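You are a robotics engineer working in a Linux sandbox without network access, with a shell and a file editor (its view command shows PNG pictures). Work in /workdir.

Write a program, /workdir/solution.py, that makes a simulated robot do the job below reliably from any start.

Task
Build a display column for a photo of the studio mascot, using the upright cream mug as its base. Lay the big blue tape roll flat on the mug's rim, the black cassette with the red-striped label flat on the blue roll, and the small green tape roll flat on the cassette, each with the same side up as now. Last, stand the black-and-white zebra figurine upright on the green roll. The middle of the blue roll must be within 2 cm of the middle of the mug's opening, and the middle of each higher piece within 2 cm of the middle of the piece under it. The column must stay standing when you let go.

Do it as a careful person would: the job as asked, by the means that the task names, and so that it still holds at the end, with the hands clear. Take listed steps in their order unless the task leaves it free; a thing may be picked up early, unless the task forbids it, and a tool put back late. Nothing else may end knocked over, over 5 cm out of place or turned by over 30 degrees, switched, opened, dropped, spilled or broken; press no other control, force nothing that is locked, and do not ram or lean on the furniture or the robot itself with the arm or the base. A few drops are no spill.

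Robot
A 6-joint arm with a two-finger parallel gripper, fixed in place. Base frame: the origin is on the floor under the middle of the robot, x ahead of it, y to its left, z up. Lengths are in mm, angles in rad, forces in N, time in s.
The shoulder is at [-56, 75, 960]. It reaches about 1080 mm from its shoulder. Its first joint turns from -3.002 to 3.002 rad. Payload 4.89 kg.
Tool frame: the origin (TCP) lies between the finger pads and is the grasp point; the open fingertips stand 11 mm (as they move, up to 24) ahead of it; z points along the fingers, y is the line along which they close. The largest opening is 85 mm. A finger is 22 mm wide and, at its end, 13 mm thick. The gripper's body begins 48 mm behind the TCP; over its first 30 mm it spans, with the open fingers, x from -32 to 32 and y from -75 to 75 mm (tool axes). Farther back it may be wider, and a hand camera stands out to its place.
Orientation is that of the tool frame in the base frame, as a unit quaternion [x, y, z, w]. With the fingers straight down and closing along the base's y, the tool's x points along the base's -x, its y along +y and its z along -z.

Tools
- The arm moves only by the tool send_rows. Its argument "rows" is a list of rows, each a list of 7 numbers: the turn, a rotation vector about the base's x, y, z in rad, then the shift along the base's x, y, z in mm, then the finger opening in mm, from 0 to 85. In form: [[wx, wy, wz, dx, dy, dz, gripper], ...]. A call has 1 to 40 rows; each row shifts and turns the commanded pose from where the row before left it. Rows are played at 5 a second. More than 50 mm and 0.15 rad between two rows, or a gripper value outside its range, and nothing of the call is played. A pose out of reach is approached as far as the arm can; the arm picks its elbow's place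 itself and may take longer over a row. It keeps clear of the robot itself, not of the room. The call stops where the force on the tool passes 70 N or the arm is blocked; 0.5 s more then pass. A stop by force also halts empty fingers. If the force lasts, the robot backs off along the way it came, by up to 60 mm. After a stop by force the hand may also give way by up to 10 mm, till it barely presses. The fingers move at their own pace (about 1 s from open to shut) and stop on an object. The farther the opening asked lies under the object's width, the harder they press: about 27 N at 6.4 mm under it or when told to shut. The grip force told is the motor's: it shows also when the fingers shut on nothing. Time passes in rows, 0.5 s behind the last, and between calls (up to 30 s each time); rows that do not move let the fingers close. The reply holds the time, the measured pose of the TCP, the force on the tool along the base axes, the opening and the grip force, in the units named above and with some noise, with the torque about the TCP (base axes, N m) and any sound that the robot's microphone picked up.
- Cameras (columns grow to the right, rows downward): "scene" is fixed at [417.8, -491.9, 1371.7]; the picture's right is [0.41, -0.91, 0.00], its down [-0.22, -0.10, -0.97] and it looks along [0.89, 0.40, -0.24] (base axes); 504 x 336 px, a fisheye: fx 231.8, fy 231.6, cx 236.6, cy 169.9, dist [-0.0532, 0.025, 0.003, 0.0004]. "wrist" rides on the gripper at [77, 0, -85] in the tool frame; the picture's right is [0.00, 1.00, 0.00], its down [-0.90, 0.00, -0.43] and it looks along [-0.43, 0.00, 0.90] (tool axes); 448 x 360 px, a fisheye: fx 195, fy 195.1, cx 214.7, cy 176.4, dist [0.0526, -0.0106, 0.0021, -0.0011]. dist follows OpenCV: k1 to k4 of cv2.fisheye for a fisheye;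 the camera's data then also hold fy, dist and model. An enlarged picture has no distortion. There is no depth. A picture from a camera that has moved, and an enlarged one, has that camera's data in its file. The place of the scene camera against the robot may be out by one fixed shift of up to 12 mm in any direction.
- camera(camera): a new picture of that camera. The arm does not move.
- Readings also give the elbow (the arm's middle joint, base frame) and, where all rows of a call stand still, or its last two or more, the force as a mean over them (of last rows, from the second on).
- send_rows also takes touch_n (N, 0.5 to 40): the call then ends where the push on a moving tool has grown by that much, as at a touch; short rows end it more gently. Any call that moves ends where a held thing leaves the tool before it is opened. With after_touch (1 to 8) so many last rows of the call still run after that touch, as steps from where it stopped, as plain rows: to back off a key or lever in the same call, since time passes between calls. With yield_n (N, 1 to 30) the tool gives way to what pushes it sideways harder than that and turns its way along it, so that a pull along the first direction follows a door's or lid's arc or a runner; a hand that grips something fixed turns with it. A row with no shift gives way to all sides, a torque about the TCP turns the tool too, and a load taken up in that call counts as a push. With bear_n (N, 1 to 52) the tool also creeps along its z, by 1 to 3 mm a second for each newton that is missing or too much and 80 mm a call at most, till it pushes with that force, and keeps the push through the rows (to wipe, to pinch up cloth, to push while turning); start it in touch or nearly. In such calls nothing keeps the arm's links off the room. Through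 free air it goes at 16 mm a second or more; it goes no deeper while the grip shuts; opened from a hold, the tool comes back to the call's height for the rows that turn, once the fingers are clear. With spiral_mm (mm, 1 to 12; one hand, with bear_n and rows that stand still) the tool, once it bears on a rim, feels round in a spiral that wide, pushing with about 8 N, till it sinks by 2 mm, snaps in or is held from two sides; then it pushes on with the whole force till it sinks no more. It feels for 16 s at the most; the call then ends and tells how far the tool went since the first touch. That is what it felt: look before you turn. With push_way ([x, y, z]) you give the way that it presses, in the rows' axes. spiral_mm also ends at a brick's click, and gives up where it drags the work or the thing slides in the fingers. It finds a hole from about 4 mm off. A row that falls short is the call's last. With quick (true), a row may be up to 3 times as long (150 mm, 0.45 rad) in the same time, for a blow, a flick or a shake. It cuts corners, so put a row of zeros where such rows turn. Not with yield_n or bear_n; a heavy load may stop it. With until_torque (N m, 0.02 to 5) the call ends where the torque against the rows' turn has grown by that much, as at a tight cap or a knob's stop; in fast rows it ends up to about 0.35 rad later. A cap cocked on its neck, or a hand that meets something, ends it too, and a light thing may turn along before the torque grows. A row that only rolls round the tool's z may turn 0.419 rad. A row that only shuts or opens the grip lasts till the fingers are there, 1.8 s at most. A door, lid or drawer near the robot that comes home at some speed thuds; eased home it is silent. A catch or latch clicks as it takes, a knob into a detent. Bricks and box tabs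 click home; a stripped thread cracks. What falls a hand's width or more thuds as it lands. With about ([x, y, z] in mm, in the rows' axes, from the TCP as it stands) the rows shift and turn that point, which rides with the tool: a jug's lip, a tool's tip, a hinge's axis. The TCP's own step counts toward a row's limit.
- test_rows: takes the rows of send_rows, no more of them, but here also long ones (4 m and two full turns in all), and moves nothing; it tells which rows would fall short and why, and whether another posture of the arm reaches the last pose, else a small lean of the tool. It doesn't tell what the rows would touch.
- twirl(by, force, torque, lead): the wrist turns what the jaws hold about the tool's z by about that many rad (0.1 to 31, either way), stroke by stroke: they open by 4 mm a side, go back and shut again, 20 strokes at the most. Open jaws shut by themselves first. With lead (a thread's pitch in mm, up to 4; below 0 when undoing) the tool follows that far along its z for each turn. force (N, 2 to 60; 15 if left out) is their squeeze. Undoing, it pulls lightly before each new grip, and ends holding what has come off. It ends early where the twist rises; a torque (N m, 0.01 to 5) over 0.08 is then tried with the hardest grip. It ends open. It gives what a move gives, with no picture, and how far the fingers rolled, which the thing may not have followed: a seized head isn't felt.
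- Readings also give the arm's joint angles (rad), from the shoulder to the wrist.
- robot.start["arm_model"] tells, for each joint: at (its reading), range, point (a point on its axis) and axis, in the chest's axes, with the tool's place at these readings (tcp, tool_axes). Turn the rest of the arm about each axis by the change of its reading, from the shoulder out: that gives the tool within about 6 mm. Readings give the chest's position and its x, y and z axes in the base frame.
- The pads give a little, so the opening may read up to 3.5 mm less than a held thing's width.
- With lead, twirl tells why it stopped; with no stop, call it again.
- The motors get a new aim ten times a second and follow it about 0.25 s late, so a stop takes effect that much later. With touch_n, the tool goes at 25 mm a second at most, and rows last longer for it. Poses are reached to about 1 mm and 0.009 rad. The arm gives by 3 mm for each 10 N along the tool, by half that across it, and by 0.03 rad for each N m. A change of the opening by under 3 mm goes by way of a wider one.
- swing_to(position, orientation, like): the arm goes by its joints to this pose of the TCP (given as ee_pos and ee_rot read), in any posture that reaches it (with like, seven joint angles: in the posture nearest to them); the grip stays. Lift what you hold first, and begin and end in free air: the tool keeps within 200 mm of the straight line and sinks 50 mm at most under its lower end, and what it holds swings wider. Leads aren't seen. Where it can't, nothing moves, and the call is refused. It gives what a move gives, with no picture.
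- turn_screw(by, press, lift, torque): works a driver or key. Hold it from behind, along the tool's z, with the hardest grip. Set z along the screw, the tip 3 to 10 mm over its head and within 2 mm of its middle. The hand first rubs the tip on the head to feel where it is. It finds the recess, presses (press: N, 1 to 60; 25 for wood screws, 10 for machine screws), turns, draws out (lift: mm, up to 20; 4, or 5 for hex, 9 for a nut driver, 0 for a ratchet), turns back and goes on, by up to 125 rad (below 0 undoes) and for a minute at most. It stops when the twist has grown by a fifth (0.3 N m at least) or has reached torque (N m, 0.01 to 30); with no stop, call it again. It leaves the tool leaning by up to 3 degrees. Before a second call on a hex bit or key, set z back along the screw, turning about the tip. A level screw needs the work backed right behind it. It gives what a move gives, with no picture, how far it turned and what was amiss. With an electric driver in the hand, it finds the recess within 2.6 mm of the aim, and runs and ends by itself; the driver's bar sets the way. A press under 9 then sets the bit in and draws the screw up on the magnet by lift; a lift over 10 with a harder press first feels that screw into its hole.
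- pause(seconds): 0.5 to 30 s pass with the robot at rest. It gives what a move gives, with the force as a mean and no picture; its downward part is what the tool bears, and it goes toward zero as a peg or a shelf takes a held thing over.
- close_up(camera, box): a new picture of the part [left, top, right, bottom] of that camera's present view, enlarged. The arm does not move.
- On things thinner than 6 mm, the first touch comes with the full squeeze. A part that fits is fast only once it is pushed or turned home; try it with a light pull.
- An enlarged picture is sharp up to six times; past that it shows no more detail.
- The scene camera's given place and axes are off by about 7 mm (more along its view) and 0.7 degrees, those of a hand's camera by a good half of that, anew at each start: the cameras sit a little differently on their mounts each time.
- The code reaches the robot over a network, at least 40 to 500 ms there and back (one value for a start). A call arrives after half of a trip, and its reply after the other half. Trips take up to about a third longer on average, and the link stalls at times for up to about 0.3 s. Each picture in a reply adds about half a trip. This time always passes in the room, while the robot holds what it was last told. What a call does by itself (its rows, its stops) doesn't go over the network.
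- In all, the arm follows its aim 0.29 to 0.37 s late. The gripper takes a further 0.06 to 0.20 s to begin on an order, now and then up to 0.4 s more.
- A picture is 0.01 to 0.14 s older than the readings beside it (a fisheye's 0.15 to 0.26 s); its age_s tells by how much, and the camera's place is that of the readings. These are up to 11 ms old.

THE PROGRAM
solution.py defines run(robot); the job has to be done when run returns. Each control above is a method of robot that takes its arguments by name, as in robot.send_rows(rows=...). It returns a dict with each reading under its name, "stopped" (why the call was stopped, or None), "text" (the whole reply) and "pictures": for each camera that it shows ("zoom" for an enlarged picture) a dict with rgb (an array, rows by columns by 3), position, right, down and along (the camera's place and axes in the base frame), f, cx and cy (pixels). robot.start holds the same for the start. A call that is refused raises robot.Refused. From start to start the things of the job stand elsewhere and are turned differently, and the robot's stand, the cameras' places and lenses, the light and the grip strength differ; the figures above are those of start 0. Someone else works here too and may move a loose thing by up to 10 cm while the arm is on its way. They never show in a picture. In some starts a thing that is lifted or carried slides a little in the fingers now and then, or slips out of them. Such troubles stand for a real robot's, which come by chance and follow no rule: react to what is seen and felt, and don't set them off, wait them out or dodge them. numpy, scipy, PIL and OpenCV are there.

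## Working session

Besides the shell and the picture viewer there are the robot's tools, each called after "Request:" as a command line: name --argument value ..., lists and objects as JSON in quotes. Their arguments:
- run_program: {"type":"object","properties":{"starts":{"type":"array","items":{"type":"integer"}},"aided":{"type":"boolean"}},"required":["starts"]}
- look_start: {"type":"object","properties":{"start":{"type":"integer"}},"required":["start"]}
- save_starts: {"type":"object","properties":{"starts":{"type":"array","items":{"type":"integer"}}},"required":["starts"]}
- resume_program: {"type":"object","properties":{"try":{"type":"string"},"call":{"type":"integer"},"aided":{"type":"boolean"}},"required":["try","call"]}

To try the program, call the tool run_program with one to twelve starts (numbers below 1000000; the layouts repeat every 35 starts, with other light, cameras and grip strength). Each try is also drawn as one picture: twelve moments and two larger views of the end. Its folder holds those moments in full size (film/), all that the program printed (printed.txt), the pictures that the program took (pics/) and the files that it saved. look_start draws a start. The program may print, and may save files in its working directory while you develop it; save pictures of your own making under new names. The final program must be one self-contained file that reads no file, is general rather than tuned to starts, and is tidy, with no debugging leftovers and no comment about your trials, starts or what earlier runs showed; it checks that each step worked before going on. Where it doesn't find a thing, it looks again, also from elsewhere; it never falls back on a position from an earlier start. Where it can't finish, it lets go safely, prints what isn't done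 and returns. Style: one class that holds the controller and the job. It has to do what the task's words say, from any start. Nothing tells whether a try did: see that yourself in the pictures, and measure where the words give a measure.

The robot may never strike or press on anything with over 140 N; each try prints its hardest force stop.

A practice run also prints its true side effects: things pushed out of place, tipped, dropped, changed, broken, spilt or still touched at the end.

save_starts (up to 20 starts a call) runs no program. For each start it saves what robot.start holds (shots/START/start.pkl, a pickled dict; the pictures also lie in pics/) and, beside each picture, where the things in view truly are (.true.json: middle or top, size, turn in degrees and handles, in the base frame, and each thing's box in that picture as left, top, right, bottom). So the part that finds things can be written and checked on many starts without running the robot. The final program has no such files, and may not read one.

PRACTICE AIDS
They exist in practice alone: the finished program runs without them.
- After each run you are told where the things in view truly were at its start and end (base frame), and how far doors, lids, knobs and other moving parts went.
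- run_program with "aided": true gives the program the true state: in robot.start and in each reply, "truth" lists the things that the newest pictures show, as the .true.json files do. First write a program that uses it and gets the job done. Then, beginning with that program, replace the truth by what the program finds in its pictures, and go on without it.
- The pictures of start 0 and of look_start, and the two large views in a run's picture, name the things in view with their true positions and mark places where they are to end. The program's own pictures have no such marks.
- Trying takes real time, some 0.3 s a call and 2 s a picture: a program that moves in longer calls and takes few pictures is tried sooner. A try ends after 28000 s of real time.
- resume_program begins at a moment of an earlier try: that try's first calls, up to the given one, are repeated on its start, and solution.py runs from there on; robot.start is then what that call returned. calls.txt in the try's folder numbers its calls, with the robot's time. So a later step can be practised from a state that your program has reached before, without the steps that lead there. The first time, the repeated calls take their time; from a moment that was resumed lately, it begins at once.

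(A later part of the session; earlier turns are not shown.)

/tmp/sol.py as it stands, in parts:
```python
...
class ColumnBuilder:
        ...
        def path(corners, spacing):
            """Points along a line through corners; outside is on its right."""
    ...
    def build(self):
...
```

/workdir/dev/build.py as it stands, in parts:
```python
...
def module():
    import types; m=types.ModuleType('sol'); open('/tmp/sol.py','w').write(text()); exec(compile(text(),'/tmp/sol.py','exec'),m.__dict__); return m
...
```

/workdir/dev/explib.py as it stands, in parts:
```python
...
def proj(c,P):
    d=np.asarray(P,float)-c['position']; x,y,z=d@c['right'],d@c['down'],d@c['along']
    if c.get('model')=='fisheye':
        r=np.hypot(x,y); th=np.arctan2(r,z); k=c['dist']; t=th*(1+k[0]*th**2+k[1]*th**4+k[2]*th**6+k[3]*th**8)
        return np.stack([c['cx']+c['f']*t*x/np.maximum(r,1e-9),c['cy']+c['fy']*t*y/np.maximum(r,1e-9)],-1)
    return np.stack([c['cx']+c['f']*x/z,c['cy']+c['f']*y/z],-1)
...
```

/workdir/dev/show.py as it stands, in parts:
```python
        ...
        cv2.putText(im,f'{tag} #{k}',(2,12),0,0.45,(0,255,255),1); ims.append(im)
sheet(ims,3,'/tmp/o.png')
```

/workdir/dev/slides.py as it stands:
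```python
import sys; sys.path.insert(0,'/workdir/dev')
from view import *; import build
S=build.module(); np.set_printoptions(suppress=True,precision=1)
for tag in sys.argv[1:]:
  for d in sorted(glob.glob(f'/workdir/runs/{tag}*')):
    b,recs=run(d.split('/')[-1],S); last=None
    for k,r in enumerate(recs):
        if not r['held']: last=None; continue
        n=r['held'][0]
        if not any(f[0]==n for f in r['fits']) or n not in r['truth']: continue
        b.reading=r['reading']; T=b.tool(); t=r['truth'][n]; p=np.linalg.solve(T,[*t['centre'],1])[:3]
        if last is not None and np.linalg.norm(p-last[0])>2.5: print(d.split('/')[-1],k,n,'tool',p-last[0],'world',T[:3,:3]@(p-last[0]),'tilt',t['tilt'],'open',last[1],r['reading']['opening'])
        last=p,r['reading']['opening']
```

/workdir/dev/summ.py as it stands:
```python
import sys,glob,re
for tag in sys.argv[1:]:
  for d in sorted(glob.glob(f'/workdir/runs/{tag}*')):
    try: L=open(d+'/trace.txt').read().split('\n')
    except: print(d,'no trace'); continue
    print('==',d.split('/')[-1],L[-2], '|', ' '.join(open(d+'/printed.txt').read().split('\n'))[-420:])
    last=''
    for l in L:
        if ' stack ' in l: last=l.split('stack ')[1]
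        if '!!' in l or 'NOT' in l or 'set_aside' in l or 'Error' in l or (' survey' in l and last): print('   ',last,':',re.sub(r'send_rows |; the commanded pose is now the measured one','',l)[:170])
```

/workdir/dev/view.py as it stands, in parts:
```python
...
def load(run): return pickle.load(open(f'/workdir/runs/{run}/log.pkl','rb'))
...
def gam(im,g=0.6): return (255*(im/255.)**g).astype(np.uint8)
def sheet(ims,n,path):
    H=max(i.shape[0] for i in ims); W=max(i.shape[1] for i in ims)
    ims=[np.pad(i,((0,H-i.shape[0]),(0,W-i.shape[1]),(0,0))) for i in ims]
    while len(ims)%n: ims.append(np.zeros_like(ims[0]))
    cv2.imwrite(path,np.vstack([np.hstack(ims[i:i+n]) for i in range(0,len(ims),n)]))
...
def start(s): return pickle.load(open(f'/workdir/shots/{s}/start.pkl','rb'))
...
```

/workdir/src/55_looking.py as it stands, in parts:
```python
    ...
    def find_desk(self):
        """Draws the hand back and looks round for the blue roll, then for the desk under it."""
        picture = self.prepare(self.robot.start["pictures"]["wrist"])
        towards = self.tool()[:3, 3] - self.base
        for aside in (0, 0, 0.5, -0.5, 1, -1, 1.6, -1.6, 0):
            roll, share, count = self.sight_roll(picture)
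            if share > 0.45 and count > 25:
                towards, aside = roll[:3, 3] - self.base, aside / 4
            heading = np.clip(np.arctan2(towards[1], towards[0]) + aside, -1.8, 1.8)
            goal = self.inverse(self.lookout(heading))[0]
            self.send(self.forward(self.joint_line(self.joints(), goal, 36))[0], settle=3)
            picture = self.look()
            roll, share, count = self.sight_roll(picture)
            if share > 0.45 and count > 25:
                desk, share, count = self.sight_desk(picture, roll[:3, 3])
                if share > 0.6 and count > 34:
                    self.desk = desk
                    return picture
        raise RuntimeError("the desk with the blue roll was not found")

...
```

Request:
run_program --starts '[19,23,17,30,34,12]' --aided true

```text
start 19: the program ran to its end; ended at 511 s after 230 calls; force stops 0; side effects: none; picture: runs/021_start19/film.png
truly, at the start (base frame, mm): masking tape middle [689.0, -6.0, 812.0], turned -16.0 degrees; mug middle [624.0, -183.0, 847.0], turned 121.0 degrees; cassette middle [613.0, 144.0, 804.0], turned -90.0 degrees; insulating tape middle [931.0, 1.0, 809.0], turned 174.0 degrees; zebra figurine middle [884.0, -715.0, 1056.0], turned -112.0 degrees; ctrl key middle [640.0, -289.0, 807.0], slid to -0.0 (shut 0.0, open 2.0); fn key middle [639.0, -313.0, 807.0], slid to -0.0 (shut 0.0, open 2.0); alt key middle [639.0, -336.0, 807.0], slid to -0.0 (shut 0.0, open 2.0); shift key middle [658.0, -299.0, 809.0], slid to -0.0 (shut 0.0, open 2.0); z key middle [657.0, -329.0, 809.0], slid to -0.0 (shut 0.0, open 2.0); x key middle [656.0, -348.0, 809.0], slid to -0.0 (shut 0.0, open 2.0); c key middle [656.0, -367.0, 809.0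], slid to -0.0 (shut 0.0, open 2.0); caps key middle [676.0, -295.0, 810.0], slid to -0.0 (shut 0.0, open 2.0); a key middle [675.0, -321.0, 810.0], slid to -0.0 (shut 0.0, open 2.0); s key middle [675.0, -339.0, 810.0], slid to -0.0 (shut 0.0, open 2.0); space bar middle [637.0, -406.0, 807.0], slid to -0.0 (shut 0.0, open 2.0)
truly, at the end (base frame, mm): masking tape middle [632.0, -198.0, 907.0], turned -50.0 degrees; mug middle [624.0, -183.0, 847.0], turned 121.0 degrees; cassette middle [633.0, -194.0, 924.0], turned -110.0 degrees; insulating tape middle [633.0, -194.0, 938.0], turned 148.0 degrees; zebra figurine middle [642.0, -191.0, 991.0], turned -160.0 degrees
truly, parts that move: ctrl key slides from 0 (shut) to 2 (open) mm: -0 at the start, -0 to -0 on the way, -0 at the end; fn key slides from 0 (shut) to 2 (open) mm: -0 at the start, -0 to -0 on the way, -0 at the end; alt key slides from 0 (shut) to 2 (open) mm: -0 at the start, -0 to -0 on the way, -0 at the end; shift key slides from 0 (shut) to 2 (open) mm: -0 at the start, -0 to -0 on the way, -0 at the end; z key slides from 0 (shut) to 2 (open) mm: -0 at the start, -0 to -0 on the way, -0 at the end; x key slides from 0 (shut) to 2 (open) mm: -0 at the start, -0 to -0 on the way, -0 at the end; c key slides from 0 (shut) to 2 (open) mm: -0 at the start, -0 to -0 on the way, -0 at the end; caps key slides from 0 (shut) to 2 (open) mm: -0 at the start, -0 to -0 on the way, -0 at the end
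Trying again: the cassette slipped out of the fingers.
Trying again: the cassette was not between the fingers.
Trying again: the cassette was not between the fingers.
Trying again: the zebra was not between the fingers.
Trying again: the zebra was not between the fingers.
The column stands.

start 23: the program ran to its end; ended at 386 s after 176 calls; force stops 0; side effects: none; picture: runs/021_start23/film.png
truly, at the start (base frame, mm): masking tape middle [544.0, 201.0, 812.0], turned 111.0 degrees; mug middle [689.0, 277.0, 847.0], turned 97.0 degrees; cassette middle [520.0, 458.0, 804.0], turned -90.0 degrees; insulating tape middle [811.0, 435.0, 809.0], turned 22.0 degrees; zebra figurine middle [783.0, -415.0, 1056.0], turned -112.0 degrees; interface link button middle [675.0, 171.0, 836.0], slid to -0.0 (shut 0.0, open 2.0); interface mute button middle [675.0, 135.0, 836.0], slid to -0.0 (shut 0.0, open 2.0); interface cut button middle [706.0, 171.0, 842.0], slid to -0.0 (shut 0.0, open 2.0); interface phase button middle [705.0, 135.0, 842.0], slid to -0.0 (shut 0.0, open 2.0); wooden shim middle [795.0, 85.0, 973.0], turned -104.0 degrees; interface 48v button middle [736.0, 170.0, 848.0], slid to -0.0 (shut 0.0, open 2.0); interface level dial middle [688.0, 69.0, 846.0], turned to 130.0 degrees (shut 0.0, open 270.0); interface pad button middle [735.0, 134.0, 848.0], slid to -0.0 (shut 0.0, open 2.0); interface input button middle [741.0, 81.0, 850.0], slid to -0.0 (shut 0.0, open 2.0); audio interface middle [731.0, 112.0, 830.0], turned -91.0 degrees; tick key middle [612.0, 11.0, 814.0], slid to -0.0 (shut 0.0, open 2.0)
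truly, at the end (base frame, mm): masking tape middle [691.0, 258.0, 907.0], turned 106.0 degrees; mug middle [689.0, 277.0, 847.0], turned 97.0 degrees; cassette middle [692.0, 257.0, 924.0], turned -180.0 degrees; insulating tape middle [690.0, 257.0, 938.0], turned -8.0 degrees; zebra figurine middle [690.0, 268.0, 991.0], turned -78.0 degrees
truly, parts that move: interface link button slides from 0 (shut) to 2 (open) mm: -0 at the start, -0 to -0 on the way, -0 at the end; interface mute button slides from 0 (shut) to 2 (open) mm: -0 at the start, -0 to -0 on the way, -0 at the end; interface cut button slides from 0 (shut) to 2 (open) mm: -0 at the start, -0 to -0 on the way, -0 at the end; interface phase button slides from 0 (shut) to 2 (open) mm: -0 at the start, -0 to -0 on the way, -0 at the end; interface 48v button slides from 0 (shut) to 2 (open) mm: -0 at the start, -0 to -0 on the way, -0 at the end; interface level dial turns from 0 (shut) to 270 (open) degrees: 130 at the start, 130 to 130 on the way, 130 at the end; interface pad button slides from 0 (shut) to 2 (open) mm: -0 at the start, -0 to -0 on the way, -0 at the end; interface input button slides from 0 (shut) to 2 (open) mm: -0 at the start, -0 to -0 on the way, -0 at the end
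Trying again: the cassette slipped out of the fingers.
The column stands.

start 17: the program ran to its end; ended at 444 s after 250 calls; force stops 0; side effects: zebra is still touched; picture: runs/021_start17/film.png
truly, at the start (base frame, mm): masking tape middle [288.0, -709.0, 812.0], turned 96.0 degrees; mug middle [68.0, -649.0, 847.0], turned 70.0 degrees; cassette middle [338.0, -581.0, 804.0], turned 180.0 degrees; insulating tape middle [253.0, -904.0, 809.0], turned -17.0 degrees; interface link button middle [71.0, -775.0, 836.0], slid to -0.0 (shut 0.0, open 2.0); interface mute button middle [36.0, -775.0, 836.0], slid to -0.0 (shut 0.0, open 2.0); ctrl key middle [-89.0, -640.0, 807.0], slid to -0.0 (shut 0.0, open 2.0); shift key middle [-99.0, -658.0, 809.0], slid to -0.0 (shut 0.0, open 2.0); interface cut button middle [71.0, -806.0, 842.0], slid to -0.0 (shut 0.0, open 2.0); caps key middle [-95.0, -676.0, 810.0], slid to -0.0 (shut 0.0, open 2.0); interface phase button middle [35.0, -805.0, 842.0], slid to -0.0 (shut 0.0, open 2.0); fn key middle [-113.0, -639.0, 807.0], slid to -0.0 (shut 0.0, open 2.0); interface level dial middle [-31.0, -788.0, 846.0], turned to 130.0 degrees (shut 0.0, open 270.0); tab key middle [-93.0, -694.0, 812.0], slid to -0.0 (shut 0.0, open 2.0); piano e 2 key middle [104.0, -592.0, 730.0], turned to -0.0 degrees (shut 0.0, open 3.0); piano d 2 key middle [128.0, -593.0, 731.0], turned to -0.0 degrees (shut 0.0, open 3.0)
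truly, at the end (base frame, mm): masking tape middle [63.0, -666.0, 907.0], turned 87.0 degrees; mug middle [68.0, -649.0, 847.0], turned 70.0 degrees; cassette middle [62.0, -666.0, 924.0], turned 160.0 degrees; insulating tape middle [61.0, -664.0, 938.0], turned -39.0 degrees; zebra figurine middle [-376.0, -841.0, 1107.0], turned 169.0 degrees; ground lift switch middle [-423.0, -862.0, 988.0], turned to -0.0 degrees (shut 0.0, open 24.0); direct box middle [-490.0, -877.0, 992.0], turned 175.0 degrees; slim hard drive middle [-348.0, -928.0, 980.0], turned 180.0 degrees; white drive cord middle [-398.0, -1005.0, 1022.0]; controller dim button middle [-374.0, -835.0, 899.0], slid to -0.0 (shut 0.0, open 2.0); controller talk button middle [-341.0, -832.0, 896.0], slid to -0.0 (shut 0.0, open 2.0); controller cue knob middle [-379.0, -798.0, 876.0], turned to 160.0 degrees (shut 0.0, open 270.0); controller mute button middle [-289.0, -835.0, 897.0], slid to -0.0 (shut 0.0, open 2.0); controller talk level knob middle [-337.0, -795.0, 873.0], turned to 100.0 degrees (shut 0.0, open 270.0); preamp low cut knob middle [-487.0, -889.0, 893.0], turned to 40.0 degrees (shut 0.0, open 270.0); controller passive button middle [-261.0, -835.0, 897.0], slid to -0.0 (shut 0.0, open 2.0)
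truly, parts that move: interface link button slides from 0 (shut) to 2 (open) mm: -0 at the start, -0 to -0 on the way, -0 at the end; interface mute button slides from 0 (shut) to 2 (open) mm: -0 at the start, -0 to -0 on the way, -0 at the end; ctrl key slides from 0 (shut) to 2 (open) mm: -0 at the start, -0 to -0 on the way, -0 at the end; shift key slides from 0 (shut) to 2 (open) mm: -0 at the start, -0 to -0 on the way, -0 at the end; interface cut button slides from 0 (shut) to 2 (open) mm: -0 at the start, -0 to -0 on the way, -0 at the end; caps key slides from 0 (shut) to 2 (open) mm: -0 at the start, -0 to -0 on the way, -0 at the end; interface phase button slides from 0 (shut) to 2 (open) mm: -0 at the start, -0 to -0 on the way, -0 at the end; fn key slides from 0 (shut) to 2 (open) mm: -0 at the start, -0 to -0 on the way, -0 at the end
Stopped: the mug was not found.
Stopped: row 1 steps farther than a row can; nothing moved.
Not done: blue roll, cassette, green roll, zebra not on the column.

start 30: the program ran to its end; ended at 404 s after 235 calls; force stops 0; side effects: tape tipped; insulating tape tipped; zebra is still touched; masking tape is still touched; masking tape doesn't lie flat; picture: runs/021_start30/film.png
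truly, at the start (base frame, mm): masking tape middle [614.0, 281.0, 812.0], turned 49.0 degrees; mug middle [655.0, 121.0, 847.0], turned -167.0 degrees; cassette middle [657.0, 449.0, 804.0], turned -90.0 degrees; insulating tape middle [915.0, 245.0, 809.0], turned 84.0 degrees; zebra figurine middle [884.0, -415.0, 1056.0], turned -112.0 degrees; space bar middle [637.0, -106.0, 807.0], slid to -0.0 (shut 0.0, open 2.0); alt key middle [639.0, -36.0, 807.0], slid to -0.0 (shut 0.0, open 2.0); c key middle [656.0, -67.0, 809.0], slid to -0.0 (shut 0.0, open 2.0); v key middle [655.0, -85.0, 809.0], slid to -0.0 (shut 0.0, open 2.0); x key middle [656.0, -48.0, 809.0], slid to -0.0 (shut 0.0, open 2.0); fn key middle [639.0, -13.0, 807.0], slid to -0.0 (shut 0.0, open 2.0); b key middle [655.0, -104.0, 809.0], slid to -0.0 (shut 0.0, open 2.0); z key middle [657.0, -29.0, 809.0], slid to -0.0 (shut 0.0, open 2.0); n key middle [654.0, -122.0, 809.0], slid to -0.0 (shut 0.0, open 2.0); f key middle [674.0, -76.0, 810.0], slid to -0.0 (shut 0.0, open 2.0); d key middle [674.0, -58.0, 810.0], slid to -0.0 (shut 0.0, open 2.0)
truly, at the end (base frame, mm): 
truly, parts that move: space bar slides from 0 (shut) to 2 (open) mm: -0 at the start, -0 to -0 on the way, -0 at the end; alt key slides from 0 (shut) to 2 (open) mm: -0 at the start, -0 to -0 on the way, -0 at the end; c key slides from 0 (shut) to 2 (open) mm: -0 at the start, -0 to -0 on the way, -0 at the end; v key slides from 0 (shut) to 2 (open) mm: -0 at the start, -0 to -0 on the way, -0 at the end; x key slides from 0 (shut) to 2 (open) mm: -0 at the start, -0 to -0 on the way, -0 at the end; fn key slides from 0 (shut) to 2 (open) mm: -0 at the start, -0 to -0 on the way, -0 at the end; b key slides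 from 0 (shut) to 2 (open) mm: -0 at the start, -0 to -0 on the way, -0 at the end; z key slides from 0 (shut) to 2 (open) mm: -0 at the start, -0 to -0 on the way, -0 at the end
Stopped: the zebra could not be set down on the desk.
Stopped: the zebra could not be set down on the desk.
Not done: zebra not on the column.

start 34: the program ran to its end; ended at 379 s after 194 calls; force stops 0; side effects: none; picture: runs/021_start34/film.png
truly, at the start (base frame, mm): masking tape middle [241.0, 508.0, 812.0], turned -136.0 degrees; mug middle [343.0, 408.0, 847.0], turned -82.0 degrees; cassette middle [98.0, 689.0, 804.0], turned -45.0 degrees; insulating tape middle [427.0, 668.0, 809.0], turned 4.0 degrees; zebra figurine middle [918.0, 190.0, 1056.0], turned -67.0 degrees; wooden shim middle [573.0, 552.0, 973.0], turned -59.0 degrees; controller trim a knob middle [587.0, 394.0, 869.0], turned to 135.0 degrees (shut 0.0, open 270.0); interface level dial middle [508.0, 465.0, 846.0], turned to 130.0 degrees (shut 0.0, open 270.0); ctrl key middle [445.0, 319.0, 807.0], slid to -0.0 (shut 0.0, open 2.0); shift key middle [464.0, 324.0, 809.0], slid to -0.0 (shut 0.0, open 2.0); caps key middle [474.0, 340.0, 810.0], slid to -0.0 (shut 0.0, open 2.0); tab key middle [486.0, 354.0, 812.0], slid to -0.0 (shut 0.0, open 2.0); fn key middle [461.0, 302.0, 807.0], slid to -0.0 (shut 0.0, open 2.0); alt key middle [477.0, 285.0, 807.0], slid to -0.0 (shut 0.0, open 2.0); esc key middle [511.0, 381.0, 815.0], slid to -0.0 (shut 0.0, open 2.0); leather pick pouch middle [606.0, 603.0, 982.0], turned -127.0 degrees
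truly, at the end (base frame, mm): masking tape middle [339.0, 425.0, 907.0], turned -153.0 degrees; mug middle [343.0, 408.0, 847.0], turned -82.0 degrees; cassette middle [339.0, 425.0, 924.0], turned -80.0 degrees; insulating tape middle [339.0, 426.0, 938.0], turned -5.0 degrees; zebra figurine middle [332.0, 425.0, 991.0], turned -10.0 degrees
truly, parts that move: controller trim a knob turns from 0 (shut) to 270 (open) degrees: 135 at the start, 135 to 135 on the way, 135 at the end; interface level dial turns from 0 (shut) to 270 (open) degrees: 130 at the start, 130 to 130 on the way, 130 at the end; ctrl key slides from 0 (shut) to 2 (open) mm: -0 at the start, -0 to -0 on the way, -0 at the end; shift key slides from 0 (shut) to 2 (open) mm: -0 at the start, -0 to -0 on the way, -0 at the end; caps key slides from 0 (shut) to 2 (open) mm: -0 at the start, -0 to -0 on the way, -0 at the end; tab key slides from 0 (shut) to 2 (open) mm: -0 at the start, -0 to -0 on the way, -0 at the end; fn key slides from 0 (shut) to 2 (open) mm: -0 at the start, -0 to -0 on the way, -0 at the end; alt key slides from 0 (shut) to 2 (open) mm: -0 at the start, -0 to -0 on the way, -0 at the end
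The column stands.

start 12: the program ran to its end; ended at 194 s after 94 calls; force stops 0; side effects: none; picture: runs/021_start12/film.png
truly, at the start (base frame, mm): masking tape middle [553.0, -699.0, 812.0], turned 125.0 degrees; mug middle [361.0, -597.0, 847.0], turned 124.0 degrees; cassette middle [665.0, -563.0, 804.0], turned 180.0 degrees; insulating tape middle [557.0, -851.0, 809.0], turned -21.0 degrees
truly, at the end (base frame, mm): masking tape middle [370.0, -611.0, 907.0], turned 99.0 degrees; mug middle [361.0, -597.0, 847.0], turned 124.0 degrees; cassette middle [368.0, -611.0, 924.0], turned 160.0 degrees; insulating tape middle [557.0, -851.0, 809.0], turned -21.0 degrees; zebra figurine middle [-216.0, -833.0, 1056.0], turned 158.0 degrees
truly, parts that move: interface level dial turns from 0 (shut) to 270 (open) degrees: 130 at the start, 130 to 130 on the way, 130 at the end; piano c 2 key turns from 0 (shut) to 3 (open) degrees: -0 at the start, -0 to -0 on the way, -0 at the end; piano d 2 key turns from 0 (shut) to 3 (open) degrees: -0 at the start, -0 to -0 on the way, -0 at the end; piano e 2 key turns from 0 (shut) to 3 (open) degrees: -0 at the start, -0 to -0 on the way, -0 at the end; interface link button slides from 0 (shut) to 2 (open) mm: -0 at the start, -0 to -0 on the way, -0 at the end; interface cut button slides from 0 (shut) to 2 (open) mm: -0 at the start, -0 to -0 on the way, -0 at the end; interface 48v button slides from 0 (shut) to 2 (open) mm: -0 at the start, -0 to -0 on the way, -0 at the end; interface mute button slides from 0 (shut) to 2 (open) mm: -0 at the start, -0 to -0 on the way, -0 at the end
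Stopped: row 1 steps farther than a row can; nothing moved.
Not done: green roll, zebra not on the column.
```

```bash
cd /workdir; python3 dev/summ.py 021; python3 dev/slides.py 021
```

```text
== 021_start12 93 193 end cpu 39 | Stopped: row 1 steps farther than a row can; nothing moved. Not done: green roll, zebra not on the column. 
    green roll : 92 192 !! None [102.7, -533.5, 1294.0] 0.0 [0.1, 0.2, 0.6] ["out of reach, approached as far as the arm can: row 18 (row 18: the arm would meet the robot's body; short by
    green roll : 93 193 !! None [102.9, -533.9, 1293.8] 0.0 [0.1, 1.0, 0.7] ["out of reach, approached as far as the arm can: row 1 (row 1: the arm would meet the robot's body; short by 3
== 021_start17 249 443 end cpu 94 | Stopped: the mug was not found. Stopped: row 1 steps farther than a row can; nothing moved. Not done: blue roll, cassette, green roll, zebra not on the column. 
     : 1 3 !! None [158.1, -428.0, 1256.2] 85.3 [-0.5, 0.8, -0.6] ["out of reach, approached as far as the arm can: row 8 (row 8: the arm would meet the robot's body; short by 1
    blue roll : 44 87  NOT stayed
    blue roll : 49 94  NOT stayed
    zebra : 130 278 survey
    zebra : 131 281 !! None [-76.7, -746.5, 1080.8] 75.9 [-0.5, 0.2, -0.2] ["out of reach, approached as far as the arm can: row 6 (row 6: the arm would meet the robot's body; short 
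    zebra : 146 318 !! None [-389.7, -833.4, 1096.0] 43.3 [-0.8, 0.4, -1.2] ["out of reach, approached as far as the arm can: row 7 (row 7: the arm would meet the robot's body; short
    zebra : 149 322 !! None [-389.7, -833.5, 1095.9] 43.3 [-0.3, -0.8, -0.5] ["out of reach, approached as far as the arm can: row 1 (row 1: the arm would meet the robot's body; shor
    zebra : 152 326 !! None [-389.7, -833.5, 1095.9] 43.3 [0.5, 0.7, -0.6] ["out of reach, approached as far as the arm can: row 1 (row 1: the arm would meet the robot's body; short 
    zebra : 155 330 !! None [-389.7, -833.5, 1095.9] 43.3 [-0.4, 0.7, -0.5] ["out of reach, approached as far as the arm can: row 1 (row 1: the arm would meet the robot's body; short
    zebra : 158 332 !! None [-389.7, -833.5, 1095.9] 43.3 [-0.2, 0.1, -1.5] ["out of reach, approached as far as the arm can: row 1 (row 1: the arm would meet the robot's body; short
    zebra : 161 337 !! None [-389.7, -833.4, 1095.9] 43.3 [-0.1, 0.1, -1.0] ["out of reach, approached as far as the arm can: row 1 (row 1: the arm would meet the robot's body; short
    zebra : 164 342 !! None [-389.7, -833.5, 1095.9] 43.3 [0.7, 0.7, -1.7] ["out of reach, approached as far as the arm can: row 1 (row 1: the arm would meet the robot's body; short 
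    zebra : 167 347 !! None [-389.7, -833.4, 1095.9] 43.3 [0.4, 0.2, -0.1] ["out of reach, approached as far as the arm can: row 1 (row 1: the arm would meet the robot's body; short 
    zebra : 170 351 !! None [-389.7, -833.4, 1095.9] 43.3 [-1.0, -0.5, -0.8] ["out of reach, approached as far as the arm can: row 1 (row 1: the arm would meet the robot's body; shor
    zebra : 173 355 !! None [-389.7, -833.5, 1095.9] 43.3 [-0.3, -0.4, -1.2] ["out of reach, approached as far as the arm can: row 1 (row 1: the arm would meet the robot's body; shor
    zebra : 176 359 !! None [-389.7, -833.5, 1095.9] 43.3 [0.6, 0.0, -0.8] ["out of reach, approached as far as the arm can: row 1 (row 1: the arm would meet the robot's body; short 
    zebra : 179 362 !! None [-389.7, -833.5, 1095.9] 43.3 [-0.4, -1.0, -1.3] ["out of reach, approached as far as the arm can: row 1 (row 1: the arm would meet the robot's body; shor
    zebra : 182 365 !! None [-389.7, -833.5, 1095.9] 43.3 [-1.1, 0.4, -0.9] ["out of reach, approached as far as the arm can: row 1 (row 1: the arm would meet the robot's body; short
    zebra : 185 368 !! None [-389.7, -833.5, 1095.9] 43.3 [0.7, 0.2, -0.7] ["out of reach, approached as far as the arm can: row 1 (row 1: the arm would meet the robot's body; short 
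    zebra : 188 372 !! None [-389.7, -833.4, 1095.9] 43.3 [0.3, -0.7, -1.5] ["out of reach, approached as far as the arm can: row 1 (row 1: the arm would meet the robot's body; short
    zebra : 191 376 !! None [-389.7, -833.4, 1095.9] 43.3 [0.0, -0.6, -1.4] ["out of reach, approached as far as the arm can: row 1 (row 1: the arm would meet the robot's body; short
    zebra : 193 376 survey
    zebra : 194 378 !! None [-389.7, -833.5, 1095.9] 43.3 [-0.4, -0.1, -1.4] ["out of reach, approached as far as the arm can: row 1 (row 1: the arm would meet the robot's body; shor
    zebra : 201 384 !! None [-389.7, -833.4, 1095.9] 43.3 [-0.2, -0.9, -0.9] ["out of reach, approached as far as the arm can: row 1 (row 1: the arm would meet the robot's body; shor
    zebra : 208 390 !! None [-389.7, -833.4, 1095.9] 43.3 [0.7, 0.2, -1.5] ["out of reach, approached as far as the arm can: row 1 (row 1: the arm would meet the robot's body; short 
    zebra : 214 390 set_aside
    zebra : 215 397 !! None [-389.7, -833.5, 1095.9] 43.3 [0.0, 0.7, 0.4] ["out of reach, approached as far as the arm can: row 1 (row 1: the arm would meet the robot's body; short b
    zebra : 217 399 !! None [-389.7, -833.4, 1095.9] 43.3 [0.0, -1.6, -1.6] ["out of reach, approached as far as the arm can: row 1 (row 1: the arm would meet the robot's body; short
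    zebra : 218 400 !! None [-389.7, -833.4, 1095.9] 43.3 [0.8, 0.9, -0.9] ["out of reach, approached as far as the arm can: row 1 (row 1: the arm would meet the robot's body; short 
    zebra : 219 401 !! None [-389.7, -833.4, 1095.9] 43.3 [-0.2, -0.4, -1.4] ["out of reach, approached as far as the arm can: row 1 (row 1: the arm would meet the robot's body; shor
    zebra : 220 402 !! None [-389.7, -833.5, 1095.9] 43.3 [-0.4, 0.9, -1.5] ["out of reach, approached as far as the arm can: row 2 (row 2: the arm would meet the robot's body; short
    zebra : 221 403 !! None [-389.7, -833.5, 1095.9] 43.3 [-0.4, -0.5, -1.1] ["out of reach, approached as far as the arm can: row 1 (row 1: the arm would meet the robot's body; shor
    zebra : 222 405 !! None [-389.7, -833.4, 1095.9] 43.3 [-0.1, -0.8, -1.1] ["out of reach, approached as far as the arm can: row 2 (row 2: the arm would meet the robot's body; shor
    zebra : 223 406 !! None [-389.7, -833.5, 1095.9] 43.3 [-0.3, 0.7, -0.7] ["out of reach, approached as far as the arm can: row 2 (row 2: the arm would meet the robot's body; short
    zebra : 224 407 !! None [-389.7, -833.5, 1095.9] 43.3 [-0.6, -0.2, -0.7] ["out of reach, approached as far as the arm can: row 2 (row 2: the arm would meet the robot's body; shor
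    zebra : 225 409 !! None [-389.7, -833.4, 1095.9] 43.3 [0.0, -0.2, -0.6] ["out of reach, approached as far as the arm can: row 2 (row 2: the arm would meet the robot's body; short
    zebra : 226 410 !! None [-389.7, -833.4, 1095.9] 43.3 [0.3, 0.0, -1.4] ["out of reach, approached as far as the arm can: row 1 (row 1: the arm would meet the robot's body; short 
    zebra : 227 412 !! None [-389.7, -833.5, 1095.9] 43.3 [-0.6, 0.3, -1.8] ["out of reach, approached as far as the arm can: row 5 (row 5: the arm would meet the robot's body; short
    zebra : 228 413 !! None [-389.7, -833.5, 1095.9] 43.3 [0.0, -0.4, 0.4] ["out of reach, approached as far as the arm can: row 2 (row 2: the arm would meet the robot's body; short 
    zebra : 229 414 !! None [-389.7, -833.5, 1095.9] 43.3 [-0.3, 0.0, -1.2] ["out of reach, approached as far as the arm can: row 2 (row 2: the arm would meet the robot's body; short
    zebra : 230 416 !! None [-389.7, -833.5, 1095.9] 43.3 [-0.2, 0.3, -0.3] ["out of reach, approached as far as the arm can: row 1 (row 1: the arm would meet the robot's body; short
    zebra : 231 417 !! None [-389.7, -833.4, 1095.9] 43.3 [-0.6, -0.7, -1.0] ["out of reach, approached as far as the arm can: row 1 (row 1: the arm would meet the robot's body; shor
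    zebra : 232 418 !! None [-389.7, -833.5, 1095.9] 43.3 [-0.4, 0.6, -1.5] ["out of reach, approached as far as the arm can: row 2 (row 2: the arm would meet the robot's body; short
    zebra : 233 419 !! None [-389.7, -833.4, 1095.9] 43.3 [0.3, -0.5, -1.3] ["out of reach, approached as far as the arm can: row 3 (row 3: the arm would meet the robot's body; short
    zebra : 234 421 !! None [-389.7, -833.4, 1095.9] 43.3 [0.1, 0.2, -0.4] ["out of reach, approached as far as the arm can: row 1 (row 1: the arm would meet the robot's body; short 
    zebra : 235 423 !! None [-389.7, -833.5, 1095.9] 43.3 [0.2, 0.6, -1.5] ["out of reach, approached as far as the arm can: row 7 (row 7: the arm would meet the robot's body; short 
    zebra : 236 424 !! None [-389.7, -833.5, 1095.9] 43.3 [-0.3, -0.2, -1.6] ["out of reach, approached as far as the arm can: row 1 (row 1: the arm would meet the robot's body; shor
    zebra : 237 425 !! None [-389.7, -833.5, 1095.9] 43.3 [-0.3, 0.2, -1.4] ["out of reach, approached as far as the arm can: row 1 (row 1: the arm would meet the robot's body; short
    zebra : 238 426 !! None [-389.7, -833.4, 1095.9] 43.3 [-0.5, 0.5, 0.0] ["out of reach, approached as far as the arm can: row 2 (row 2: the arm would meet the robot's body; short 
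    zebra : 239 428 !! None [-389.7, -833.5, 1095.9] 43.3 [0.3, 0.3, -0.6] ["out of reach, approached as far as the arm can: row 2 (row 2: the arm would meet the robot's body; short 
    zebra : 240 429 !! None [-389.7, -833.4, 1095.9] 43.3 [0.2, 0.1, -0.3] ["out of reach, approached as far as the arm can: row 2 (row 2: the arm would meet the robot's body; short 
    zebra : 241 431 !! None [-389.7, -833.5, 1095.9] 43.3 [-0.1, 1.6, -0.5] ["out of reach, approached as far as the arm can: row 3 (row 3: the arm would meet the robot's body; short
    zebra : 242 432 !! None [-389.7, -833.4, 1095.9] 43.3 [-0.2, -0.9, -1.1] ["out of reach, approached as far as the arm can: row 1 (row 1: the arm would meet the robot's body; shor
    zebra : 243 433 !! None [-389.7, -833.4, 1095.9] 43.3 [-0.1, 0.5, -1.5] ["out of reach, approached as far as the arm can: row 1 (row 1: the arm would meet the robot's body; short
    zebra : 244 434 !! None [-389.7, -833.5, 1095.9] 43.3 [0.1, 0.8, -1.7] ["out of reach, approached as far as the arm can: row 2 (row 2: the arm would meet the robot's body; short 
    zebra : 245 436 !! None [-389.7, -833.5, 1095.9] 43.3 [-0.2, -1.1, -1.3] ["out of reach, approached as far as the arm can: row 4 (row 4: the arm would meet the robot's body; shor
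    zebra : 246 437 !! None [-389.7, -833.5, 1095.9] 43.3 [0.5, 0.2, -0.6] ["out of reach, approached as far as the arm can: row 1 (row 1: the arm would meet the robot's body; short 
    zebra : 247 438 !! None [-389.7, -833.4, 1095.9] 43.3 [0.5, -0.1, -0.3] ["out of reach, approached as far as the arm can: row 2 (row 2: the arm would meet the robot's body; short
== 021_start19 230 511 end cpu 90 | Trying again: the cassette slipped out of the fingers. Trying again: the cassette was not between the fingers. Trying again: the cassette was not between the fingers. Trying again: the zebra was not between the fingers. Trying again: the zebra was not between the fingers. The column stands. 
    blue roll : 45 87  NOT stayed
    blue roll : 50 94  NOT stayed
    cassette : 78 160 !! stopped in row 5: the held thing left the tool [616.1, -212.7, 978.0] 18.5 [-1.1, 0.3, 0.3] []
    zebra : 174 396 survey
    zebra : 205 462 !! None [870.3, -719.4, 1033.9] 68.6 [-0.3, 0.2, 0.2] ['out of reach, approached as far as the arm can: row 1 (row 1: joint 3 at its end (1 is at the shoulder); s
    zebra : 210 471 !! None [870.8, -719.2, 1033.7] 44.8 [0.6, -0.3, -0.6] ['out of reach, approached as far as the arm can: row 1 (row 1: joint 3 at its end (1 is at the shoulder); 
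== 021_start23 176 386 end cpu 70 | Trying again: the cassette slipped out of the fingers. The column stands. 
    cassette : 59 120 !! stopped in row 10: the held thing left the tool [518.9, 458.1, 861.4] 0.0 [0.2, -0.5, -0.2] []
    zebra : 140 316 survey
== 021_start30 235 404 end cpu 73 | Stopped: the zebra could not be set down on the desk. Stopped: the zebra could not be set down on the desk. Not done: zebra not on the column. 
    blue roll : 35 66  NOT stayed
    blue roll : 40 72  NOT stayed
    zebra : 129 265 survey
    zebra : 157 318  NOT OK [2.7, -1.6, 11.8] 39.7
    zebra : 169 330  NOT OK [3.9, 0.5, 15.5] 39.7
    zebra : 181 342  NOT OK [3.5, -0.1, 14.8] 39.7
    zebra : 192 354  NOT OK [2.5, 0.1, 11.8] 39.7
    zebra : 199 360  NOT stayed
    zebra : 199 360 set_aside
    zebra : 205 372  NOT OK [0.6, -1.2, 1.1] 42.5
    zebra : 211 378  NOT OK [-0.2, -1.1, 1.5] 42.5
    zebra : 217 385  NOT OK [0.8, 0.8, 2.6] 42.1
    zebra : 217 385 set_aside
    zebra : 223 391  NOT OK [1.7, 1.0, 2.7] 42.1
    zebra : 229 398  NOT OK [0.7, -0.4, 3.1] 42.1
    zebra : 235 404  NOT OK [0.6, -0.9, 2.7] 42.1
== 021_start34 194 379 end cpu 73 | The column stands. 
     : 1 3 !! None [246.2, 367.6, 1281.9] 85.3 [-0.4, -0.4, 0.0] ["out of reach, approached as far as the arm can: row 8 (row 8: the arm would meet the robot's body; short by 12
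    blue roll : 46 78  NOT stayed
    blue roll : 51 83  NOT stayed
    cassette : 76 127 survey
    zebra : 159 311 survey
021_start19 36 cassette tool [-0.3 -0.8  3.3] world [-0.9  0.  -3.3] tilt 1 open 64.1 64.1
021_start30 16 blue roll tool [-0.6  0.6  3.9] world [-0.6  0.5 -3.9] tilt 0 open 17.6 16.3
021_start30 19 blue roll tool [ 0.5 -0.2  4.7] world [ 0.3 -0.5 -4.7] tilt 0 open 16.3 16.3
021_start30 82 zebra tool [ -3.8   4.5 -14. ] world [-12.   -0.8   9.3] tilt 3 open 39.7 42.5
021_start34 73 zebra tool [ 3.6 -0.5  0.5] world [ 0.7 -1.  -3.5] tilt 3 open 43.4 42.1
```

```bash
cd /workdir; python3 - <<'E'
s=open('dev/summ.py').read()
s=s.replace("    last=''\n","    last=''; seen={}\n").replace("print('   ',last,':',re.sub(r'send_rows |; the commanded pose is now the measured one','',l)[:170])","\n            key=last+re.sub(r'[-\\d. ,]','',l)[:40]; seen[key]=seen.get(key,0)+1\n            if seen[key]<3: print('   ',last,':',re.sub(r'send_rows |; the commanded pose is now the measured one|, approached as far as the arm can','',l)[:150])")
s=s.replace("'NOT' in l","'NOT OK' in l").replace("(' survey' in l and last)","(' survey' in l and last and last!='zebra')")
open('dev/summ.py','w').write(s)
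E
python3 - <<'E'
import sys,re; sys.path.insert(0,'/workdir/dev')
from view import *; import build
S=build.module(); np.set_printoptions(suppress=True,precision=2)
for d in sorted(glob.glob('/workdir/runs/02[01]*')):
    st=pickle.load(open(d+'/log.pkl','rb'))[0]; seen=set()
    for n,kw,x in pickle.load(open(d+'/notes.pkl','rb')):
        if "robot's body" in x['text']:
            k=tuple(np.round(x['joint angles'],1))
            if k in seen: continue
            seen.add(k); print(d[-11:],n,np.delete(x['joint angles'],2),x['elbow'],[l for l in x['text'].split('\n') if 'body' in l][0][45:330])
print(st['arm_model']['range'],st['arm_model']['point'][0],st['chest position'])
E
```

```text
021_start12 92 [-1.8  -0.11  1.42  1.67  1.45 -0.35] [77.8, 44.0, 1382.0] n: row 18 (row 18: the arm would meet the robot's body; short by 9.0 mm and 0.0 rad)
021_start17 1 [-1.71 -0.27  1.58  1.51  1.48 -0.76] [84.3, 115.7, 1369.6] n: row 8 (row 8: the arm would meet the robot's body; short by 16.0 mm and 0.07 rad)
021_start17 131 [-1.95  0.51  1.14  1.85  1.52 -0.53] [-10.6, -196.6, 1328.1] n: row 6 (row 6: the arm would meet the robot's body; short by 18.0 mm and 0.035 rad)
021_start17 146 [-2.4   0.88  0.95  2.66  0.72 -0.61] [-178.0, -223.6, 1231.8] n: row 7 (row 7: the arm would meet the robot's body; short by 27.0 mm and 0.035 rad)
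021_start34 1 [ 0.71 -0.32  1.54  1.43  1.48 -0.2 ] [-46.4, -82.4, 1363.2] n: row 8 (row 8: the arm would meet the robot's body; short by 12.0 mm and 0.07 rad)
[[-2.96706, 2.96706], [-1.65806, 1.95477], [0.0, 0.0], [0.03491, 2.86234], [-1.15192, 4.76475], [-2.96706, 2.96706], [-3.05433, 3.05433]] [60.0, 0.0, 0.0] [0.1, 0.1, 959.9]
```

View /workdir/runs/021_start17/film.png

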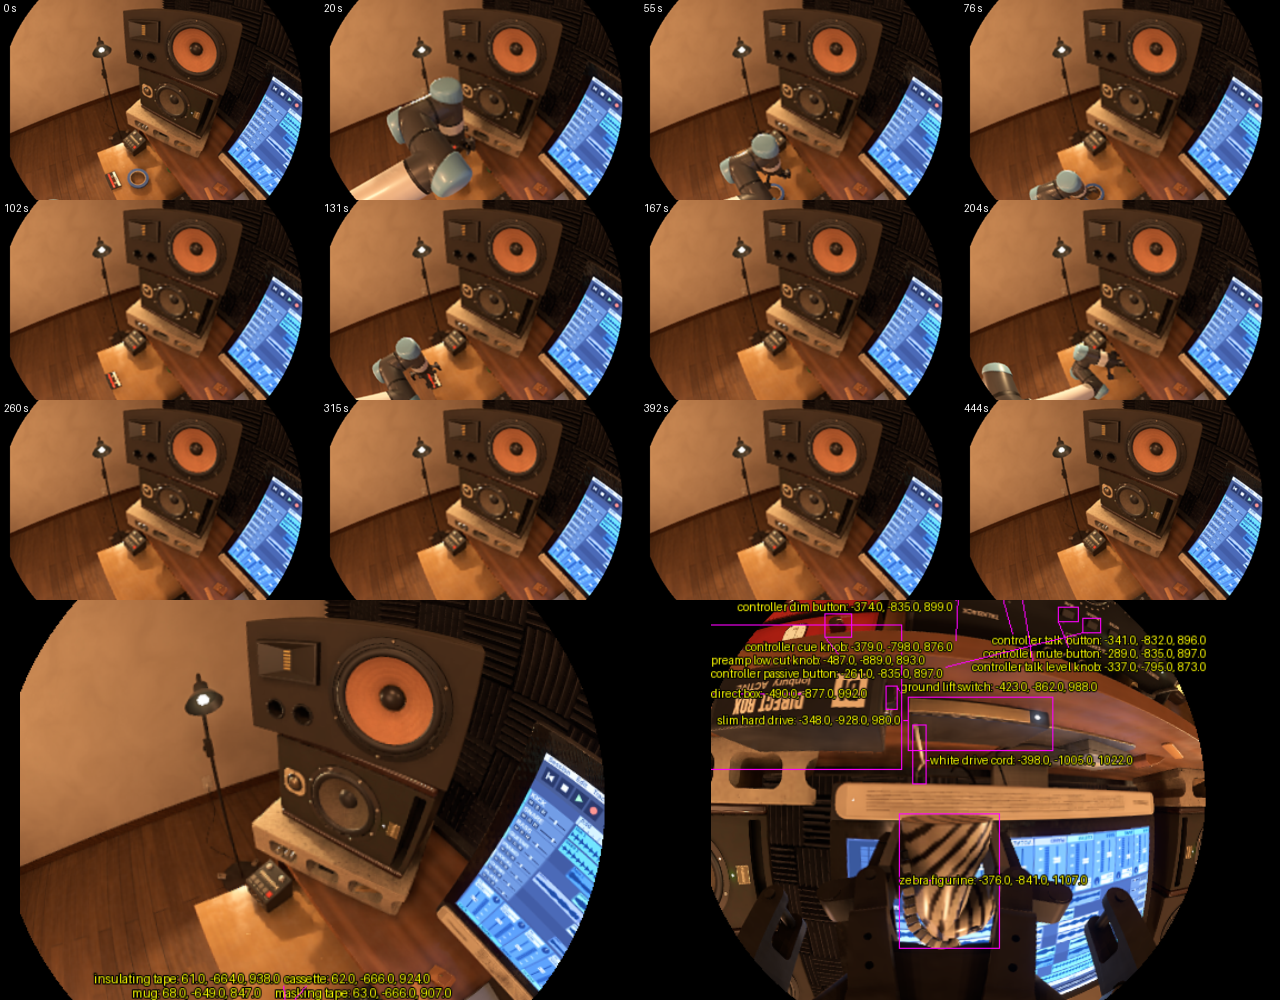

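```bash
cd /workdir; python3 - <<'E'
import sys,re; sys.path.insert(0,'/workdir/dev')
from view import *
np.set_printoptions(suppress=True,precision=2)
ims=[]; L=[]
for s in range(35):
    st=start(s); c=st['pictures']['scene']; L.append(f"{s}:{np.round(c['position']).astype(int).tolist()}")
    if np.array(c['along'])@(np.array([0,0,1200])-c['position'])/np.linalg.norm(np.array([0,0,1200])-c['position'])>0.6 and np.linalg.norm(c['position'][:2])>400:
        im=gam(c['rgb'][...,::-1].copy(),0.7); cv2.putText(im,str(s),(2,14),0,0.5,(0,255,255),1)
        for x,y,col in ((0,0,(0,255,0)),(60,0,(255,0,0))):
            for z in range(900,1900,50): cv2.circle(im,tuple(int(v) for v in proj(c,np.array([x,y,z],float))),1,col,-1)
        ims.append(im)
print(*L); print(len(ims)); sheet(ims[:9],3,'/tmp/o.png')
E
```

```text
0:[418, -492, 1372] 1:[228, -487, 1363] 2:[411, -484, 1372] 3:[66, -638, 1535] 4:[393, -487, 1523] 5:[240, 496, 1375] 6:[387, 492, 1363] 7:[399, -646, 1517] 8:[397, -494, 1518] 9:[412, 641, 1523] 10:[63, -648, 1362] 11:[394, -492, 1519] 12:[233, 488, 1366] 13:[52, -641, 1359] 14:[396, -632, 1529] 15:[227, 644, 1519] 16:[394, 637, 1522] 17:[63, -658, 1523] 18:[237, -640, 1533] 19:[227, 489, 1361] 20:[225, 481, 1372] 21:[64, -653, 1362] 22:[51, -641, 1358] 23:[229, -482, 1377] 24:[214, 636, 1523] 25:[393, 482, 1382] 26:[408, -503, 1518] 27:[45, -633, 1526] 28:[62, -650, 1520] 29:[64, -649, 1522] 30:[227, 493, 1519] 31:[411, -635, 1530] 32:[228, -483, 1368] 33:[222, 480, 1374] 34:[225, 503, 1357]
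15
```

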